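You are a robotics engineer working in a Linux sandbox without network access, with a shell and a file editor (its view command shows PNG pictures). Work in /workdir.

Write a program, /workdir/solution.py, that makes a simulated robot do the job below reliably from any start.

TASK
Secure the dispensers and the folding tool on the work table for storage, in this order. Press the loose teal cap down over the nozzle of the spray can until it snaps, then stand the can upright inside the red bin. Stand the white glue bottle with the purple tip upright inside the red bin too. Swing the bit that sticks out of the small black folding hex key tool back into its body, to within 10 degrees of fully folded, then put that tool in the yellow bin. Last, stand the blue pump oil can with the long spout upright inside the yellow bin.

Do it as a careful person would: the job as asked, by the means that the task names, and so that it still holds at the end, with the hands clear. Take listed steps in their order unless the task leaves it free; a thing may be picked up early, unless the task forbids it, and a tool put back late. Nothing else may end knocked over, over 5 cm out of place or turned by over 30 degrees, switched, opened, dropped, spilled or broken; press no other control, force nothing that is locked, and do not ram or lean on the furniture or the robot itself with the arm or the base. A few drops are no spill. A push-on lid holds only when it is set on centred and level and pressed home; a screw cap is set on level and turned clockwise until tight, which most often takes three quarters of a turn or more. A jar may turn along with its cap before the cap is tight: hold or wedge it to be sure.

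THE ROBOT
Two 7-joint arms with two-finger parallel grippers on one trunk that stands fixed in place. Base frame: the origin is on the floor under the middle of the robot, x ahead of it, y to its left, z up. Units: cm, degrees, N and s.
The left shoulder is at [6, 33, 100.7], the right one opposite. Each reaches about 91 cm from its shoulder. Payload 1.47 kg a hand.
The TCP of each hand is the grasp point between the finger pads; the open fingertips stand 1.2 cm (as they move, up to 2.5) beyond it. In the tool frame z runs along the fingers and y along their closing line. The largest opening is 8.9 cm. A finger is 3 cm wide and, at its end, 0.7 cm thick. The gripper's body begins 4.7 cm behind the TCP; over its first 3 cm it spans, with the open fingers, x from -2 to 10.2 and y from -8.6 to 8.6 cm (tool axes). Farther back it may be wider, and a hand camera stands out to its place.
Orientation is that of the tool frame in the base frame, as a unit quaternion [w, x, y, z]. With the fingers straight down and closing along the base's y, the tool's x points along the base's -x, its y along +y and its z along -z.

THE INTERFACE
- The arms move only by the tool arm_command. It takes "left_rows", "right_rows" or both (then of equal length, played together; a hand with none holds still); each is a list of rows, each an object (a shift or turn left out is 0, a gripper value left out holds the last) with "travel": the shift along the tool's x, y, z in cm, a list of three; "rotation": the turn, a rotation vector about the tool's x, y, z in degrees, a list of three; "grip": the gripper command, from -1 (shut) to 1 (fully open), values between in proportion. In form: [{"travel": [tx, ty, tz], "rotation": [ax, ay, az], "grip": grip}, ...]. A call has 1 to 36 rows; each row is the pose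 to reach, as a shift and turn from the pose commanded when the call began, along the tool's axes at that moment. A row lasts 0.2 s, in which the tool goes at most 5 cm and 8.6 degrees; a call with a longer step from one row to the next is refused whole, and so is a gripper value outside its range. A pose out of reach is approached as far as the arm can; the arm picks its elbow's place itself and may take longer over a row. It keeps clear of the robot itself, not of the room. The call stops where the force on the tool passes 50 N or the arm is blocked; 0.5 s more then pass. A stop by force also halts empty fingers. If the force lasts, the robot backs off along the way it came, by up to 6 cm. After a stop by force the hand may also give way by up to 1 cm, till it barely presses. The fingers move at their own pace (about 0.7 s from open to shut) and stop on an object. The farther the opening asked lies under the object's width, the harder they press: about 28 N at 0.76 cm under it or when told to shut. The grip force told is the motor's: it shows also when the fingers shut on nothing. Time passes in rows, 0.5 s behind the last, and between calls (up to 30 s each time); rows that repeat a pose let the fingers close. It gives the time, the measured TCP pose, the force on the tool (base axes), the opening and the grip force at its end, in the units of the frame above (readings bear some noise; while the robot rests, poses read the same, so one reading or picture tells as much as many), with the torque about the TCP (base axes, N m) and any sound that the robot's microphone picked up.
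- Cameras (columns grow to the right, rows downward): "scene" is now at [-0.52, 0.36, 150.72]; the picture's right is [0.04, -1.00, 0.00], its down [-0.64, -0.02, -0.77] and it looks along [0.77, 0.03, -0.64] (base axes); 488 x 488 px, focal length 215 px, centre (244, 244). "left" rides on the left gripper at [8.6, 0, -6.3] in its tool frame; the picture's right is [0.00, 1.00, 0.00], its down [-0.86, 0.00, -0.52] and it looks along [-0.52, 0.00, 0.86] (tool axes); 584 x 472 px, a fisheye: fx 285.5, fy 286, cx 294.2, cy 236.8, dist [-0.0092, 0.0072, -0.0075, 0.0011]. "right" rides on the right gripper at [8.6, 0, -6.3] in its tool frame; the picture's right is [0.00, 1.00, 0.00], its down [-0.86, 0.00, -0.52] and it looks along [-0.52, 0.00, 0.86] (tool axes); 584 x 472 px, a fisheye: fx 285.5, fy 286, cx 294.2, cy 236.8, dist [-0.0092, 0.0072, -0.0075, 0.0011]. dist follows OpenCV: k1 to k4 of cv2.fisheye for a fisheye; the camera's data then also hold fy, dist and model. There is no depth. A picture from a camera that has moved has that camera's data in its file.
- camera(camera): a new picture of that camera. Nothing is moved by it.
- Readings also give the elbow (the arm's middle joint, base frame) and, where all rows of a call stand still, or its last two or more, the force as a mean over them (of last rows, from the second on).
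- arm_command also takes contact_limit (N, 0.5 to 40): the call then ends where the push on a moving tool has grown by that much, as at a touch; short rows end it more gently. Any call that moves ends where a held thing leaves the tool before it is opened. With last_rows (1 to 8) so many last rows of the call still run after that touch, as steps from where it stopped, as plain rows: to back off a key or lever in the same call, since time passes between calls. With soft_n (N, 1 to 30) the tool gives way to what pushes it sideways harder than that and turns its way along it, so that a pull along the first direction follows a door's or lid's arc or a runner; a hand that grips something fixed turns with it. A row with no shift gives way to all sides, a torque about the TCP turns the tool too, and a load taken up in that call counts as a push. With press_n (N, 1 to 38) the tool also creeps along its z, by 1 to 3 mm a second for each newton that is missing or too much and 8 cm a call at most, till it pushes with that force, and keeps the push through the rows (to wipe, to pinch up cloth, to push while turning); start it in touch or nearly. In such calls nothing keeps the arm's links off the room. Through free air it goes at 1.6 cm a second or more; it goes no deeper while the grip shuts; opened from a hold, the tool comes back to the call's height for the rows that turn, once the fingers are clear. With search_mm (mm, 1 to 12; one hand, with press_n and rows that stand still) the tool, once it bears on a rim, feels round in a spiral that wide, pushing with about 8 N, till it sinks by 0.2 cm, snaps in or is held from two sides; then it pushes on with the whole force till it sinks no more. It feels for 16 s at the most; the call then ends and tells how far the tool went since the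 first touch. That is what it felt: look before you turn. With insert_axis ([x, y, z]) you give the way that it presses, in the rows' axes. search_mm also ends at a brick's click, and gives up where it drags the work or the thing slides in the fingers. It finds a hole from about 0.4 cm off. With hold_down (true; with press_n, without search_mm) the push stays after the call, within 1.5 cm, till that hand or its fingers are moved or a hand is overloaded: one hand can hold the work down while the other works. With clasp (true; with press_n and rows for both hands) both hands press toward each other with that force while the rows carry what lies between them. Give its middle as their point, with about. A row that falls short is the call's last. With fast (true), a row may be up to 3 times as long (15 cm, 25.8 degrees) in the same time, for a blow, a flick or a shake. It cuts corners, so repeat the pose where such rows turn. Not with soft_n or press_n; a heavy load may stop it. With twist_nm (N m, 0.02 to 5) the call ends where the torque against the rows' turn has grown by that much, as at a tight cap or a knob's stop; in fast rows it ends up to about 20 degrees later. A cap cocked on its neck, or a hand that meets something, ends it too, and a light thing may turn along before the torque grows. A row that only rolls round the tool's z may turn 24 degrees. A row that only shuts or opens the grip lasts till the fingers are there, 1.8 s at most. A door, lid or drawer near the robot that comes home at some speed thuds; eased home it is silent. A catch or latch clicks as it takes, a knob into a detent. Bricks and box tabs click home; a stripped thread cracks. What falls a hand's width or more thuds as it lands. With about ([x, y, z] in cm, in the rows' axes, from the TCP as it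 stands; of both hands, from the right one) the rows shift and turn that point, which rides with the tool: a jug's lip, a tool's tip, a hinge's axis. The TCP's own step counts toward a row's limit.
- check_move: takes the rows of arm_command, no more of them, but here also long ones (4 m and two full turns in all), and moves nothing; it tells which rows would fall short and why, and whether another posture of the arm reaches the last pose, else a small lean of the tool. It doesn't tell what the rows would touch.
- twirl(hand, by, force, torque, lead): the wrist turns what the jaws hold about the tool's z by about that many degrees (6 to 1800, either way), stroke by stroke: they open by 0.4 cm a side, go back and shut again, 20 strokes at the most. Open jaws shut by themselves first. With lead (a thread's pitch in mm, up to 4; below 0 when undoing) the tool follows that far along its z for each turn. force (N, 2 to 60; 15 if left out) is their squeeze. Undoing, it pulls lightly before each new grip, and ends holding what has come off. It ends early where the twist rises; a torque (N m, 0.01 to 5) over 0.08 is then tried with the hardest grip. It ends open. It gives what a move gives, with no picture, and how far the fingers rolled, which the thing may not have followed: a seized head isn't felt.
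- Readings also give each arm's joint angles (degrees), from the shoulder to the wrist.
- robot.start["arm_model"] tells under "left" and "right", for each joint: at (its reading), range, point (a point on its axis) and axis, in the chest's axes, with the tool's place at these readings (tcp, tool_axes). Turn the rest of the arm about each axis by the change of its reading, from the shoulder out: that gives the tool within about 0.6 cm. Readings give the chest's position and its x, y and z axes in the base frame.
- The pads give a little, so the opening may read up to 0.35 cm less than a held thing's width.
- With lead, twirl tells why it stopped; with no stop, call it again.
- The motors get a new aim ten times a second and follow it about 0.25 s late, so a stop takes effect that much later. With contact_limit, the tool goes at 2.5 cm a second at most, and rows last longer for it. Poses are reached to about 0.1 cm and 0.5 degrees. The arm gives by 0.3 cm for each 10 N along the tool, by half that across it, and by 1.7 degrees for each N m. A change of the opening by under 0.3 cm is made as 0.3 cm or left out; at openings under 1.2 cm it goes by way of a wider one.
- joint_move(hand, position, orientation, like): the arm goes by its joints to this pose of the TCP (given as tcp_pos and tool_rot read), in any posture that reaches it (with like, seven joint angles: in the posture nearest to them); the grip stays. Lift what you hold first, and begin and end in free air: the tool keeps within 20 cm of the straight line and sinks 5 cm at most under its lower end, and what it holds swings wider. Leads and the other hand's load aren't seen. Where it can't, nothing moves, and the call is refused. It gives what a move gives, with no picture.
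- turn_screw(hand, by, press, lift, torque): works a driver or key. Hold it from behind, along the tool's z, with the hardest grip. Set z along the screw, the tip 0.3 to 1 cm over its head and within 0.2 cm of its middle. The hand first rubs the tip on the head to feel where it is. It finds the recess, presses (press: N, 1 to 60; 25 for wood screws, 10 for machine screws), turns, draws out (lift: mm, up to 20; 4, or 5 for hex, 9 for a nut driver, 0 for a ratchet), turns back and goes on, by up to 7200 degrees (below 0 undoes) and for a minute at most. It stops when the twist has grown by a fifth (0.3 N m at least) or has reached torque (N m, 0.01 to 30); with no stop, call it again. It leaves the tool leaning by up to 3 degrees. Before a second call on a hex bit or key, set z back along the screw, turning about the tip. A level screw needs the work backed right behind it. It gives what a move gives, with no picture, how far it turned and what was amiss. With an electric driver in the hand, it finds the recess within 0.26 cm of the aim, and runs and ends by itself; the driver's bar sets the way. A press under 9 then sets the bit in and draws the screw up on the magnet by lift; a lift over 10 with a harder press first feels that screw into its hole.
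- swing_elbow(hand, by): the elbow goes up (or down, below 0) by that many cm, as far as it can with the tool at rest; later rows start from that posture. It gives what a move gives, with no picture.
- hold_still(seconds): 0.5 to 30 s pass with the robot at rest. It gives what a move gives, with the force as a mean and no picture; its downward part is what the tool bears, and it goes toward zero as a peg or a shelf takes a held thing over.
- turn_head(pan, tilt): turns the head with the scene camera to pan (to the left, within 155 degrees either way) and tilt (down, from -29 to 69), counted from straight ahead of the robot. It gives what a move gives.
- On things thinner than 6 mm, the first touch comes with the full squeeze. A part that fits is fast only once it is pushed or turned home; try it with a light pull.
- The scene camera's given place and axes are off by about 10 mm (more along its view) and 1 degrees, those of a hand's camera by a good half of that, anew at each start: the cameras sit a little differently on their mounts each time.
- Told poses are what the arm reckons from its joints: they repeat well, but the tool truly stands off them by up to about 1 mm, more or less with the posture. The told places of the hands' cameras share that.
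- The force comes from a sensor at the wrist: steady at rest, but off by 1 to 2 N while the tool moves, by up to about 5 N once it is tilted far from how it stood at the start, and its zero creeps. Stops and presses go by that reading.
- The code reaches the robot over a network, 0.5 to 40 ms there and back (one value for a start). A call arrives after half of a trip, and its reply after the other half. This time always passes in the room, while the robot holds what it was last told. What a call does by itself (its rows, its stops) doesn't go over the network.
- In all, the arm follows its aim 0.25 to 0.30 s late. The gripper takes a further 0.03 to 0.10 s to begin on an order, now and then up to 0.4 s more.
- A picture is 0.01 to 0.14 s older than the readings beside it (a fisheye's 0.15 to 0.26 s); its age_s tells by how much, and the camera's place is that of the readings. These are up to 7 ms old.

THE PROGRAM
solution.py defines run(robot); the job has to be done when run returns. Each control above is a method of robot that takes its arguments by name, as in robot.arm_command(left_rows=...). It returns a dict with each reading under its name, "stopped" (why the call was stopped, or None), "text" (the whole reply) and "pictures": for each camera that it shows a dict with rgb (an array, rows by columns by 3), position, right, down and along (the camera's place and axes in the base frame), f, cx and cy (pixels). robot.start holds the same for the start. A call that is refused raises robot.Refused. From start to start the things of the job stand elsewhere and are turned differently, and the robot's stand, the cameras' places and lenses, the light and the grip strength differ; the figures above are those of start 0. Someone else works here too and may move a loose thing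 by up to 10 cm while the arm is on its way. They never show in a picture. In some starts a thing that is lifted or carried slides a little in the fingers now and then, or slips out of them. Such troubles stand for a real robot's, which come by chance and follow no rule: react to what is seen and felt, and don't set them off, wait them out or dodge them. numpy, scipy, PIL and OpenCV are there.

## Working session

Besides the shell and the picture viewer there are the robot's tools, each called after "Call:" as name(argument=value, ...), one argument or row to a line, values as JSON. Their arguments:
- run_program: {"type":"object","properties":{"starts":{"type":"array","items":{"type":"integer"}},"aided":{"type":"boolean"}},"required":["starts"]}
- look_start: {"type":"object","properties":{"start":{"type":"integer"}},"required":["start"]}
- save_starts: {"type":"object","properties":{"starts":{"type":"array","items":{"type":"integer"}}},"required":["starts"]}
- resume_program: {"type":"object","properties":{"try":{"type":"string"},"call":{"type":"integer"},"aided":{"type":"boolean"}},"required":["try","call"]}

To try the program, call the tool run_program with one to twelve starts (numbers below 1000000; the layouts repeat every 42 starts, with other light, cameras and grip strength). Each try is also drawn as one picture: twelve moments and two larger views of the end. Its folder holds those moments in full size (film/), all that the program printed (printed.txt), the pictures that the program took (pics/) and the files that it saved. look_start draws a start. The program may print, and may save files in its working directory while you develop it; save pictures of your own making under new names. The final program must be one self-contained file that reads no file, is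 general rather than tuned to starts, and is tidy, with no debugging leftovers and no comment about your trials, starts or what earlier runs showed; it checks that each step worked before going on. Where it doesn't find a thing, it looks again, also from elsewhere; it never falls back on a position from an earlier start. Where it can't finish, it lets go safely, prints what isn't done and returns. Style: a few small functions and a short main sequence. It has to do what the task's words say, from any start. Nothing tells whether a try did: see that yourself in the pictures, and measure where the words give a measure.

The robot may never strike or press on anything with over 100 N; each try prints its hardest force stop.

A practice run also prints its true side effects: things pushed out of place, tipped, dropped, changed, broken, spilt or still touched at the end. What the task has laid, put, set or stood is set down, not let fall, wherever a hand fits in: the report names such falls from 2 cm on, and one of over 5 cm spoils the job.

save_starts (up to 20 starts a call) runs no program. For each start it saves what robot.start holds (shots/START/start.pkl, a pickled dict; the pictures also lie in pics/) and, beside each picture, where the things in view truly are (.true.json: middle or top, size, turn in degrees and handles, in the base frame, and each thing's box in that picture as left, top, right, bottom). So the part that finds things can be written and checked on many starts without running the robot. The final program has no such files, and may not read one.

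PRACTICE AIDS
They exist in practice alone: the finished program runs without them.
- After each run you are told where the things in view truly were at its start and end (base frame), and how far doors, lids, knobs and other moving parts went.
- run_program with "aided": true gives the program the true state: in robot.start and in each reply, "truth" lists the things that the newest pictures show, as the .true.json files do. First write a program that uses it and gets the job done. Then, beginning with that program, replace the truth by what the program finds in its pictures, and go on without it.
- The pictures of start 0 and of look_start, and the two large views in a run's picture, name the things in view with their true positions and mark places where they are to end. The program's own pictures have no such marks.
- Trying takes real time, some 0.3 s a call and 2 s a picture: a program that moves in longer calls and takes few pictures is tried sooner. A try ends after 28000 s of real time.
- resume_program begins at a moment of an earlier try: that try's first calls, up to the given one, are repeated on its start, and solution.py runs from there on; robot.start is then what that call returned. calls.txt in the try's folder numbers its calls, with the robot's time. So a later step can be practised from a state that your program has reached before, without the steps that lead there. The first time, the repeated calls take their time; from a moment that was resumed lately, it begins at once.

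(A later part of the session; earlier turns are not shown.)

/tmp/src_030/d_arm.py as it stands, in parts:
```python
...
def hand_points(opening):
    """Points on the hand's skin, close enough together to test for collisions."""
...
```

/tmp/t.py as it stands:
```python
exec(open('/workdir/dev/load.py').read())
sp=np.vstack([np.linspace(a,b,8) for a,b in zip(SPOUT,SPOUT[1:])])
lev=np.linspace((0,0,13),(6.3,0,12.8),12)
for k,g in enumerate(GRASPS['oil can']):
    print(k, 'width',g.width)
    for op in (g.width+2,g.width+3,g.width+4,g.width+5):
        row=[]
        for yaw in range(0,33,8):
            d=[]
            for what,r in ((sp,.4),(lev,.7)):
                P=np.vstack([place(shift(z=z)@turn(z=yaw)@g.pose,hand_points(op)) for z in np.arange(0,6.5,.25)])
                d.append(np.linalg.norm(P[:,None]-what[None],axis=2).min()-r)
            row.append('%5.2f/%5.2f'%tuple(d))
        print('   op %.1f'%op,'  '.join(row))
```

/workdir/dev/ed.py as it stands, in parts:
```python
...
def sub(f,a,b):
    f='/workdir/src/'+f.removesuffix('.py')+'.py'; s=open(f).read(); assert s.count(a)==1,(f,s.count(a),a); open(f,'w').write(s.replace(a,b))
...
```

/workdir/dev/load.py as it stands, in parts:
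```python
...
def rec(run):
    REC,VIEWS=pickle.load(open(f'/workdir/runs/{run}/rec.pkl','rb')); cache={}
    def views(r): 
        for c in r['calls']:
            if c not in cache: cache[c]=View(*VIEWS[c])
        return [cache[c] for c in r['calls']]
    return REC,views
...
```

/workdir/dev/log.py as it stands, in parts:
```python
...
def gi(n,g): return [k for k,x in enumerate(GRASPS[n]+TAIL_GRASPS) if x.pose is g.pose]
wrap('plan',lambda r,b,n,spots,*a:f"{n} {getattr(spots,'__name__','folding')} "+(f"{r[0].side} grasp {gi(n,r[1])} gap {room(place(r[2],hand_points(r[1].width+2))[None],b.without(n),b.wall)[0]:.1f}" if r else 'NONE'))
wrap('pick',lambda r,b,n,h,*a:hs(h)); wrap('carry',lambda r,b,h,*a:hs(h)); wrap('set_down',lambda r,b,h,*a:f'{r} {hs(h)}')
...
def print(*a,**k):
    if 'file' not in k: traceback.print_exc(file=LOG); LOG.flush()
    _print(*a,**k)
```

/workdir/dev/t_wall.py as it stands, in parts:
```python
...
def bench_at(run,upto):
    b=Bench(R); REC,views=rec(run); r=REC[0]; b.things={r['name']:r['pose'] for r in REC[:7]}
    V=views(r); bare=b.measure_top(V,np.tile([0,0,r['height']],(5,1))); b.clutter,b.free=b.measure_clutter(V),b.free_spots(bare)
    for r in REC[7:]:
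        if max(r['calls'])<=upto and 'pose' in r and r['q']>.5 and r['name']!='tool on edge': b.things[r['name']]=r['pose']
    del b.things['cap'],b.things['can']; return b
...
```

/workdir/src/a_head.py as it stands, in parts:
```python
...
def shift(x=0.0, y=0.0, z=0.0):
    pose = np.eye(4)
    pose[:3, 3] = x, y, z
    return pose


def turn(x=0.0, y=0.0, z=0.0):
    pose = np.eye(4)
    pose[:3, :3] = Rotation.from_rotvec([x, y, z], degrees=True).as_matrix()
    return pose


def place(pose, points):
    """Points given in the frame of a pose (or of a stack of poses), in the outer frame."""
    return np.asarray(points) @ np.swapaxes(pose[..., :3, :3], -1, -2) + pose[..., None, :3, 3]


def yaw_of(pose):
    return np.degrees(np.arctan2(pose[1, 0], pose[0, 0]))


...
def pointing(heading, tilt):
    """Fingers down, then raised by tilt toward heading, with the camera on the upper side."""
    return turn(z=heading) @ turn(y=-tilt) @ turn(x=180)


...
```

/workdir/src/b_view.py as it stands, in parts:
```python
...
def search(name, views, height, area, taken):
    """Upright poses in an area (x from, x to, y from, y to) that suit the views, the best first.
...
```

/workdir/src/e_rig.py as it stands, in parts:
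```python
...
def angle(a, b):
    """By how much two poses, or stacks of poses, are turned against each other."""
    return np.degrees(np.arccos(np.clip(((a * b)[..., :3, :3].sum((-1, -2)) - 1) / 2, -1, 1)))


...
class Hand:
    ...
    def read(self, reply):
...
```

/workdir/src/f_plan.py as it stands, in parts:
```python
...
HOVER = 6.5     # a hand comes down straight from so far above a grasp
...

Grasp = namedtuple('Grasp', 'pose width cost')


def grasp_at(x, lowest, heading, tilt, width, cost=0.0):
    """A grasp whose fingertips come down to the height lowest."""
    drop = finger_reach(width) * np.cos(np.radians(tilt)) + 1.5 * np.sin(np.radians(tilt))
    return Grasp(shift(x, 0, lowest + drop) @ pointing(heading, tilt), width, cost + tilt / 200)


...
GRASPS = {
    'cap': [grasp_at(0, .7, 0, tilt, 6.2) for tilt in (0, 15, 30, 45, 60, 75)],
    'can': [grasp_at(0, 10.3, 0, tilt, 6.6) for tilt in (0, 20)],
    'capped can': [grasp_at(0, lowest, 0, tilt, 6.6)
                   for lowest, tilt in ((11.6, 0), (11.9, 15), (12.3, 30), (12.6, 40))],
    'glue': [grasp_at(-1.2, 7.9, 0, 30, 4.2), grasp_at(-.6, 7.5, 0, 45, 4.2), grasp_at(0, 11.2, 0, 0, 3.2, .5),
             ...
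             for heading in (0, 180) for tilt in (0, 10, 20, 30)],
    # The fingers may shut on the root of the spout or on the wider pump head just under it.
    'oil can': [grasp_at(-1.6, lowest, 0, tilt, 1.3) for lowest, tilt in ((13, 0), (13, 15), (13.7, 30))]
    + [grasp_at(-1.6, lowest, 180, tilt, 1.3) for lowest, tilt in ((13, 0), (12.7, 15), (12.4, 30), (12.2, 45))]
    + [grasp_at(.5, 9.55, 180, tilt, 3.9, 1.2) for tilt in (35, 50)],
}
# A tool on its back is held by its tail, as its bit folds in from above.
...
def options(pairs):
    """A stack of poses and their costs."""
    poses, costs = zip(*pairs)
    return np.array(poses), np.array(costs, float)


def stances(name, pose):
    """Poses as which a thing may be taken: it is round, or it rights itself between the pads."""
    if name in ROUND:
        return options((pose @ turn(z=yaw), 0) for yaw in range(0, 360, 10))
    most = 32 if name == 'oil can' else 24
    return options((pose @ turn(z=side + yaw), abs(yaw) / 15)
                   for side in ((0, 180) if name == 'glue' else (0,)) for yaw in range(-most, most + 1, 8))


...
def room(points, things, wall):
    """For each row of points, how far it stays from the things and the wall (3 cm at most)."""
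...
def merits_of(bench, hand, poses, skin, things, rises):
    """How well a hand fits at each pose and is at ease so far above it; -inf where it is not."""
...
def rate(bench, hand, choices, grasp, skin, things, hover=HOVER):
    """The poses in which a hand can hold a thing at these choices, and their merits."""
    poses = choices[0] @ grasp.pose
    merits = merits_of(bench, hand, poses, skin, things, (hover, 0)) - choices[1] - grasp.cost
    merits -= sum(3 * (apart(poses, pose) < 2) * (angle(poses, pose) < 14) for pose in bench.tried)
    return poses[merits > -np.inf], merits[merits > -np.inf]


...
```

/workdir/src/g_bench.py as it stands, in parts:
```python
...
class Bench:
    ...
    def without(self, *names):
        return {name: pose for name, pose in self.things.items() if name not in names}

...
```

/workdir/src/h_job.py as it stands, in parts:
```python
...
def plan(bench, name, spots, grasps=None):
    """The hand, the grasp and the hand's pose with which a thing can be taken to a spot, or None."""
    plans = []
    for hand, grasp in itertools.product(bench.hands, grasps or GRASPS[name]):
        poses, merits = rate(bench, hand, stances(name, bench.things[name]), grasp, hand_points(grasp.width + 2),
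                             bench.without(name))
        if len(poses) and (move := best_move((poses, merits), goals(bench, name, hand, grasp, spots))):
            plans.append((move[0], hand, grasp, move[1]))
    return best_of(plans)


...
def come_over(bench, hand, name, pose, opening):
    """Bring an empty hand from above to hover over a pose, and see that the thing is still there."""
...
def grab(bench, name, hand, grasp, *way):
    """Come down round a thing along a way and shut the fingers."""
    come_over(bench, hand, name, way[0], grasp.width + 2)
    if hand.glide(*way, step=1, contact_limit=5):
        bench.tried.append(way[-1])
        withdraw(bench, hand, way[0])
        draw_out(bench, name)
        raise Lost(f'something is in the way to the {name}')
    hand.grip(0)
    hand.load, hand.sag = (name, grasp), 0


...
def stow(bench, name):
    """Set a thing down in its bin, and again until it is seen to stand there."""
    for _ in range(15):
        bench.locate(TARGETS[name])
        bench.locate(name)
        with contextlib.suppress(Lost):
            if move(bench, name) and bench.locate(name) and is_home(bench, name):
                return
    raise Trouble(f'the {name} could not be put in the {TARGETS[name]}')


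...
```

```bash
cd /workdir && cat dev/t_onward.py; echo ----; cat dev/t_wall.py; echo ----; cat dev/ed.py; grep -h "^\[.*height" runs/051_start140/log.txt | cut -c1-200; ls runs | tail -45 | tr '\n' ' '
```

```text
exec(open('/workdir/dev/load.py').read())
import os,subprocess
class R: start=pickle.load(open('/workdir/shots/1/start.pkl','rb'))
def bench_at(run,upto):
    b=Bench(R); REC,views=rec(run); r=REC[0]; b.height=H=r['height']; b.area=r['area']; b.wall=b.area[2]-7; b.things={r['name']:r['pose'] for r in REC[:7]}
    V=views(r); x,y=GRID.transpose(2,0,1); b.clutter,b.free=b.measure_clutter(V),b.free_spots(share(V,'wood',np.dstack([x,y,0*x+H]))>.35)
    for r in REC[7:]:
        if max(r['calls'])<=upto and 'pose' in r and r['q']>.5 and r['name']!='tool on edge': b.things[r['name']]=r['pose']
    del b.things['cap'],b.things['can']; return b
import re
for run in sys.argv[1:]:
    run=run.split('/')[-1]
    m=re.search(r'\[(\d+) \d+s\] plan oil can spare',open(f'/workdir/runs/{run}/log.txt').read())
    if not m: continue
    b=bench_at(run,int(m[1])); out=run
    for spots in (spare_spots,onward_spots):
        t=time.process_time(); h,g,p=plan(b,'oil can',spots); t=time.process_time()-t
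        h.load=('oil can',g); h.pose=shift(z=LOW)@p; goal=best_goal(b,h,spots); was=b.things['oil can']; b.things['oil can']=now=goal@np.linalg.inv(g.pose)
        nxt=plan(b,'oil can',homes); b.things['oil can']=was; h.load=None
        out+=f" | {h.side[0]} {now[:2,3].round()} yaw {yaw_of(now):.0f} next {nxt and nxt[0].side[0]} {t:.0f}s"
    print(out,flush=True)
----
exec(open('/workdir/dev/load.py').read())
import re
class R: start=pickle.load(open('/workdir/shots/1/start.pkl','rb'))
def bench_at(run,upto):
    b=Bench(R); REC,views=rec(run); r=REC[0]; b.things={r['name']:r['pose'] for r in REC[:7]}
    V=views(r); bare=b.measure_top(V,np.tile([0,0,r['height']],(5,1))); b.clutter,b.free=b.measure_clutter(V),b.free_spots(bare)
    for r in REC[7:]:
        if max(r['calls'])<=upto and 'pose' in r and r['q']>.5 and r['name']!='tool on edge': b.things[r['name']]=r['pose']
    del b.things['cap'],b.things['can']; return b
if __name__=='__main__':
  runs={}
  for d in sorted(glob.glob('/workdir/runs/04*_start*/rec.pkl')):
    run=d.split('/')[-2]; m=re.search(r'\[(\d+) \d+s\] plan oil can ',open(f'/workdir/runs/{run}/log.txt').read())
    if m and len(rec(run)[0][0]['calls'])==10: runs[int(run.split('start')[1])%42]=run,int(m[1])
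  for k in sorted(runs)[int(sys.argv[1])::2]:
    run,c=runs[k]; b=bench_at(run,c); P=b.things['oil can']; out=f'{k} {run} edge {P[1,3]-b.area[2]:.0f} x {P[0,3]-b.area[0]:.0f} yaw {yaw_of(P):.0f}'
    f=plan(b,'oil can',homes) or plan(b,'oil can',onward_spots)
    if f:
        h,g,p=f; way=np.array([p,shift(z=HOVER)@p,*column(h.arm,shift(z=HOVER)@p,b.height+CLEAR)])
        J=h.arm.solve(way)[0]
        out+=f" {h.side[0]} {[i for i,x in enumerate(GRASPS['oil can']) if x is g]} wall gap {(place(way,hand_points(3.3))[...,1].min(1)-b.wall).round(0)} m {h.arm.solve(way)[1].min():.0f}"
    else: out+=' NONE'
    print(out,flush=True)
----
import sys
def sub(f,a,b):
    f='/workdir/src/'+f.removesuffix('.py')+'.py'; s=open(f).read(); assert s.count(a)==1,(f,s.count(a),a); open(f,'w').write(s.replace(a,b))
def between(f,a,z,b):
    f='/workdir/src/'+f.removesuffix('.py')+'.py'; s=open(f).read(); i=s.index(a); j=s.index(z,i+1) if z else len(s); open(f,'w').write(s[:i]+b+s[j:])
[43 48s] height 71.63 area [ 50. 105. -65.  70.] free 249 [array([-0.14,  0.07,  0.39,  0.38, -0.58,  0.14]), array([-0.12,  0.08,  0.62, -0.27,  0.01,  0.16])]
044_start95 045_start95 046_start95 047_start103 047_start104 047_start105 047_start106 047_start107 047_start108 047_start109 047_start110 047_start111 047_start112 047_start113 048_start110 048_start114 048_start115 048_start126 048_start127 048_start128 048_start129 048_start130 048_start131 048_start132 049_start114 049_start132 049_start133 049_start134 049_start135 049_start136 049_start137 049_start138 049_start139 049_start140 050_start114 051_start134 051_start140 051_start141 051_start142 051_start143 051_start144 051_start145 051_start146 051_start147 051_start148 
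```

```bash
cd /workdir && python3 - <<'E'
exec(open('dev/ed.py').read())
sub('f_plan.py',"Grasp = namedtuple('Grasp', 'pose width cost')\n","Grasp = namedtuple('Grasp', 'pose width cost play', defaults=[2])    # the fingers come open by play more\n")
sub('f_plan.py',"def grasp_at(x, lowest, heading, tilt, width, cost=0.0):","def grasp_at(x, lowest, heading, tilt, width, cost=0.0, play=2):")
sub('f_plan.py',"pointing(heading, tilt), width, cost + tilt / 200)","pointing(heading, tilt), width, cost + tilt / 200, play)")
sub('f_plan.py',"""    # The fingers may shut on the root of the spout or on the wider pump head just under it.
    'oil can': [grasp_at(-1.6, lowest, 0, tilt, 1.3) for lowest, tilt in ((13, 0), (13, 15), (13.7, 30))]
    + [grasp_at(-1.6, lowest, 180, tilt, 1.3) for lowest, tilt in ((13, 0), (12.7, 15), (12.4, 30), (12.2, 45))]
    + [grasp_at(.5, 9.55, 180, tilt, 3.9, 1.2) for tilt in (35, 50)],
""","""    # The fingers pass the spout widely, and shut on its root or on the pump head just under it.
    'oil can': [grasp_at(-1.6, lowest, heading, tilt, 1.3, play=5.2) for lowest, heading, tilt in (
        (13, 0, 0), (13, 0, 15), (13.7, 0, 30), (13, 180, 0), (12.7, 180, 15), (12.4, 180, 30), (12.2, 180, 45))]
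    + [grasp_at(.5, 9.55, 180, tilt, 3.9, 1.2) for tilt in (35, 50)],
""")
sub('h_job.py',"""        poses, merits = rate(bench, hand, stances(name, bench.things[name]), grasp, hand_points(grasp.width + 2),
                             bench.without(name))
""","""        skin = hand_points(grasp.width + grasp.play)
        poses, merits = rate(bench, hand, stances(name, bench.things[name]), grasp, skin, bench.without(name))
""")
sub('h_job.py',"come_over(bench, hand, name, way[0], grasp.width + 2)","come_over(bench, hand, name, way[0], grasp.width + grasp.play)")
E
cat > dev/t_oil.py <<'E'
__name__='x'
exec(open('/workdir/dev/t_wall.py').read())
runs={}
for d in sorted(glob.glob('/workdir/runs/0[45]*_start*/rec.pkl')):
    run=d.split('/')[-2]; m=re.search(r'\[(\d+) \d+s\] plan oil can ',open(f'/workdir/runs/{run}/log.txt').read())
    if m and len(rec(run)[0][0]['calls'])==10: runs[int(run.split('start')[1])%42]=run,int(m[1])
G=GRASPS['oil can']
for k in sorted(runs)[int(sys.argv[1])::2]:
    run,c=runs[k]; b=bench_at(run,c); P=b.things['oil can']; out=f'{k} {run} edge {P[1,3]-b.area[2]:.0f} x {P[0,3]-b.area[0]:.0f} yaw {yaw_of(P):.0f}'
    for play in (2,5.2):
        gs=[g._replace(play=play) if g.width<2 else g for g in G]
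        f=plan(b,'oil can',homes,gs); kind='home'
        if not f: f=plan(b,'oil can',onward_spots,gs); kind='onward'
        if f:
            h,g,p=f; off=angle(p,P@g.pose)
            out+=f" | {kind} {h.side[0]} {[i for i,x in enumerate(gs) if x is g]} off {off:.0f} gap {room(place(p,hand_points(g.width+g.play))[None],b.without('oil can'),b.wall)[0]:.1f}"
        else: out+=' | NONE'
    print(out,flush=True)
E
(python3 dev/t_oil.py 0 > /tmp/o0 2>&1 & python3 dev/t_oil.py 1 > /tmp/o1 2>&1; wait); cat /tmp/o0 /tmp/o1 | sort -n
```

```text
0 048_start126 edge 16 x 23 yaw 32 | onward r [2] off 0 gap 3.0 | onward r [2] off 0 gap 3.0
1 048_start127 edge 17 x 1 yaw 90 | onward r [2] off 0 gap 3.0 | onward r [2] off 0 gap 3.0
2 048_start128 edge 11 x 3 yaw -85 | onward r [2] off 0 gap 3.0 | onward r [2] off 0 gap 3.0
3 048_start129 edge 17 x 13 yaw -8 | onward r [1] off 0 gap 3.0 | onward r [1] off 0 gap 3.0
4 048_start130 edge 7 x 6 yaw -131 | onward r [2] off 0 gap 3.0 | onward r [2] off 0 gap 3.0
5 048_start131 edge 10 x 19 yaw -17 | onward r [1] off 0 gap 3.0 | onward r [1] off 0 gap 3.0
6 049_start132 edge 10 x 27 yaw -176 | onward r [4] off 0 gap 3.0 | onward r [4] off 0 gap 3.0
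7 049_start133 edge 18 x 27 yaw -166 | onward r [6] off 0 gap 3.0 | onward r [6] off 0 gap 3.0
8 051_start134 edge 6 x 8 yaw -102 | onward r [2] off 0 gap 3.0 | onward r [2] off 0 gap 3.0
9 049_start135 edge 15 x 13 yaw 71 | onward r [1] off 0 gap 3.0 | onward r [1] off 0 gap 3.0
10 049_start136 edge 40 x 18 yaw 99 | onward r [6] off 0 gap 3.0 | onward r [6] off 0 gap 3.0
11 049_start137 edge 6 x 7 yaw -66 | onward r [1] off 0 gap 3.0 | onward r [1] off 0 gap 3.0
12 049_start138 edge 7 x 11 yaw -45 | onward r [1] off 0 gap 3.0 | onward r [1] off 0 gap 3.0
13 049_start139 edge 10 x 30 yaw -39 | onward r [1] off 0 gap 3.0 | onward r [1] off 0 gap 3.0
14 051_start140 edge 10 x 30 yaw 66 | onward r [2] off 32 gap 0.8 | onward r [2] off 32 gap 0.8
15 051_start141 edge 5 x 16 yaw -74 | onward r [2] off 0 gap 3.0 | onward r [2] off 0 gap 3.0
16 051_start142 edge 13 x 5 yaw -167 | onward r [4] off 0 gap 3.0 | onward r [4] off 0 gap 3.0
17 051_start143 edge 17 x 13 yaw 161 | onward r [3] off 0 gap 3.0 | onward r [3] off 0 gap 3.0
18 051_start144 edge 12 x 26 yaw 177 | onward r [4] off 0 gap 3.0 | onward r [4] off 0 gap 3.0
19 051_start145 edge 9 x 31 yaw 2 | onward r [1] off 0 gap 3.0 | onward r [1] off 0 gap 3.0
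20 051_start146 edge 10 x 6 yaw -78 | onward r [1] off 0 gap 3.0 | onward r [1] off 0 gap 3.0
21 051_start147 edge 17 x 21 yaw 74 | onward r [2] off 16 gap 3.0 | onward r [2] off 16 gap 3.0
22 051_start148 edge 17 x 14 yaw 8 | onward r [1] off 0 gap 3.0 | onward r [1] off 0 gap 3.0
23 047_start107 edge 24 x 32 yaw 9 | onward r [2] off 0 gap 3.0 | onward r [2] off 0 gap 3.0
24 047_start108 edge 30 x 3 yaw 101 | onward r [2] off 0 gap 3.0 | onward r [2] off 0 gap 3.0
25 047_start109 edge 16 x 24 yaw -36 | onward r [1] off 0 gap 3.0 | onward r [1] off 0 gap 3.0
26 048_start110 edge 18 x 28 yaw 141 | onward r [6] off 0 gap 3.0 | onward r [6] off 0 gap 3.0
27 047_start111 edge 7 x 15 yaw -18 | onward r [0] off 0 gap 3.0 | onward r [0] off 0 gap 3.0
28 047_start112 edge 24 x 13 yaw -12 | onward r [1] off 0 gap 3.0 | onward r [1] off 0 gap 3.0
29 047_start113 edge 30 x 7 yaw 114 | onward r [0] off 0 gap 3.0 | onward r [0] off 0 gap 3.0
30 048_start114 edge 7 x 35 yaw -1 | onward r [0] off 0 gap 3.0 | onward r [0] off 0 gap 3.0
31 048_start115 edge 14 x 25 yaw -57 | onward r [2] off 0 gap 3.0 | onward r [2] off 0 gap 3.0
```

```bash
cd /workdir && sed -i 's/for op in (g.width+2,g.width+3,g.width+4,g.width+5)/for op in (6.5,7.5,8.6)/; s/range(0,33,8)/range(24,57,8)/' /tmp/t.py && python3 /tmp/t.py | head -28
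cat > /tmp/t2.py <<'E'
__name__='x'
exec(open('/workdir/dev/t_wall.py').read())
b=bench_at('051_start140',224)
G=GRASPS['oil can']; h=b.hands[1]
for x,y in ((80,-55),(84,-55),(84,-40),(75,-60),(65,-60)):
  out=f'{x} {y}: '
  for yaw in range(-180,180,10):
    P=shift(x,y,b.height)@turn(z=yaw); best=99
    for g in G:
        offs=np.arange(-56,57,8); ch=options((P@turn(z=o),0) for o in offs)
        m=merits_of(b,h,ch[0]@g.pose,hand_points(8.6),{},(HOVER,0))
        if (m>-np.inf).any(): best=min(best,abs(offs[m>-np.inf]).min())
    out+=f'{best:3d}'
  print(out,flush=True)
E
python3 /tmp/t2.py
```

```text
0 width 1.3
   op 6.5  1.31/ 2.36   0.72/ 2.17   0.11/ 1.94  -0.25/ 1.63  -0.28/ 1.31
   op 7.5  1.77/ 2.88   1.14/ 2.65   0.48/ 2.36  -0.19/ 2.03  -0.33/ 1.66
   op 8.6  2.10/ 3.46   1.61/ 3.21   0.90/ 2.89   0.19/ 2.52  -0.25/ 2.10
1 width 1.3
   op 6.5  1.10/ 2.42   0.45/ 2.21  -0.09/ 1.94  -0.27/ 1.66  -0.26/ 1.35
   op 7.5  1.30/ 2.97   0.87/ 2.73   0.20/ 2.45  -0.26/ 2.12  -0.34/ 1.79
   op 8.6  1.30/ 3.63   1.24/ 3.37   0.57/ 3.05  -0.20/ 2.70  -0.34/ 2.33
2 width 1.3
   op 6.5  0.87/ 3.05   0.26/ 2.91  -0.24/ 2.72  -0.28/ 2.51  -0.32/ 2.29
   op 7.5  0.87/ 3.60   0.63/ 3.44   0.00/ 3.20  -0.27/ 2.96  -0.28/ 2.72
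   op 8.6  0.87/ 4.27   0.79/ 4.08   0.31/ 3.81  -0.23/ 3.53  -0.31/ 3.25
3 width 1.3
   op 6.5  1.31/ 2.36   0.72/ 2.17   0.11/ 1.94  -0.25/ 1.63  -0.28/ 1.31
   op 7.5  1.77/ 2.88   1.14/ 2.65   0.48/ 2.36  -0.19/ 2.03  -0.33/ 1.66
   op 8.6  2.08/ 3.46   1.61/ 3.21   0.90/ 2.89   0.19/ 2.52  -0.25/ 2.10
4 width 1.3
   op 6.5  1.12/ 2.55   0.49/ 2.42  -0.16/ 2.23  -0.33/ 1.99  -0.27/ 1.68
   op 7.5  1.61/ 3.00   0.94/ 2.84   0.24/ 2.60  -0.30/ 2.30  -0.33/ 1.95
   op 8.6  2.15/ 3.52   1.45/ 3.31   0.72/ 3.02  -0.03/ 2.67  -0.31/ 2.27
5 width 1.3
   op 6.5  0.99/ 2.68   0.31/ 2.58  -0.29/ 2.39  -0.28/ 2.16  -0.29/ 1.88
   op 7.5  1.50/ 3.13   0.80/ 2.98   0.09/ 2.76  -0.25/ 2.48  -0.32/ 2.16
   op 8.6  2.08/ 3.61   1.37/ 3.41   0.61/ 3.14  -0.12/ 2.81  -0.24/ 2.42
6 width 1.3
   op 6.5  0.93/ 2.64   0.21/ 2.47  -0.27/ 2.26  -0.31/ 1.99  -0.32/ 1.73
   op 7.5  1.46/ 2.87   0.74/ 2.85   0.01/ 2.58  -0.26/ 2.27  -0.33/ 1.95
   op 8.6  2.07/ 2.87   1.35/ 2.90   0.59/ 2.89  -0.15/ 2.57  -0.36/ 2.20
80 -55:   0  0  0  0  8 16 32 40 32 24  8  0  0  0  0  0  0  0  0  0  0  0  8 16 24 32 24  8  0  0  0  0  0  0  0  0
84 -55:   0  0  0  0 16 24 32 40 48 40 32 24  8  0  0  0  0  0  0  0  0  8 24 32 40 40 32 24 16  0  0  0  0  0  0  0
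84 -40:   0  0  0  0  0  0  8 16 24 32 24 16  8  0  0  0  0  0  0  0  0  0  0  8 16 24 32 24 16  8  0  0  0  0  0  0
75 -60:   0  0  0  8 24 32 32 24 16  0  0  0  0  0  0  0  0  0  0  0  0  8 16 24 24 16  8  0  0  0  0  0  0  0  0  0
65 -60:   0  0  0  0  0  0  0  0  0  0  0  0  0  0  0  0  0  0  0  0  0  0  0  0  0  0  0  0  0  0  0  0  0  0  0  0
```

```bash
cd /workdir && python3 - <<'E'
exec(open('dev/ed.py').read())
sub('f_plan.py',"play=5.2","play=7.3")
sub('f_plan.py',"most = 32 if","most = 40 if")
sub('h_job.py',"for _ in range(15):","for _ in range(20):")
E
sed -i 's/for play in (2,5.2)/for play in (7.3,)/' dev/t_oil.py; sed -i 's/hand_points(r\[1\].width+2)/hand_points(r[1].width+r[1].play)/' dev/log.py
(python3 dev/t_oil.py 0 > /tmp/o0 2>&1 & python3 dev/t_oil.py 1 > /tmp/o1 2>&1; wait); cat /tmp/o0 /tmp/o1 | sort -n | cut -d' ' -f1,9- | paste - - ; dev/build.sh dev
```

```text
0 | onward r [2] off 0 gap 3.0	1 | onward r [2] off 0 gap 3.0
2 | onward r [2] off 0 gap 3.0	3 | onward r [1] off 0 gap 3.0
4 | onward r [2] off 0 gap 3.0	5 | onward r [1] off 0 gap 3.0
6 | onward r [4] off 0 gap 3.0	7 | onward r [6] off 0 gap 3.0
8 | onward r [2] off 0 gap 3.0	9 | onward r [1] off 0 gap 3.0
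10 | onward r [6] off 0 gap 3.0	11 | onward r [1] off 0 gap 3.0
12 | onward r [1] off 0 gap 3.0	13 | onward r [1] off 0 gap 3.0
14 | onward r [2] off 40 gap 2.9	15 | onward r [2] off 0 gap 3.0
16 | onward r [4] off 0 gap 3.0	17 | onward r [3] off 0 gap 3.0
18 | onward r [4] off 0 gap 3.0	19 | onward r [1] off 0 gap 3.0
20 | onward r [1] off 0 gap 3.0	21 | onward r [2] off 16 gap 3.0
22 | onward r [1] off 0 gap 3.0	23 | onward r [2] off 0 gap 3.0
24 | onward r [2] off 0 gap 3.0	25 | onward r [1] off 0 gap 3.0
26 | onward r [6] off 0 gap 3.0	27 | onward r [0] off 0 gap 3.0
28 | onward r [1] off 0 gap 3.0	29 | onward r [0] off 0 gap 3.0
30 | onward r [0] off 0 gap 3.0	31 | onward r [2] off 0 gap 3.0
1832 solution.py
```

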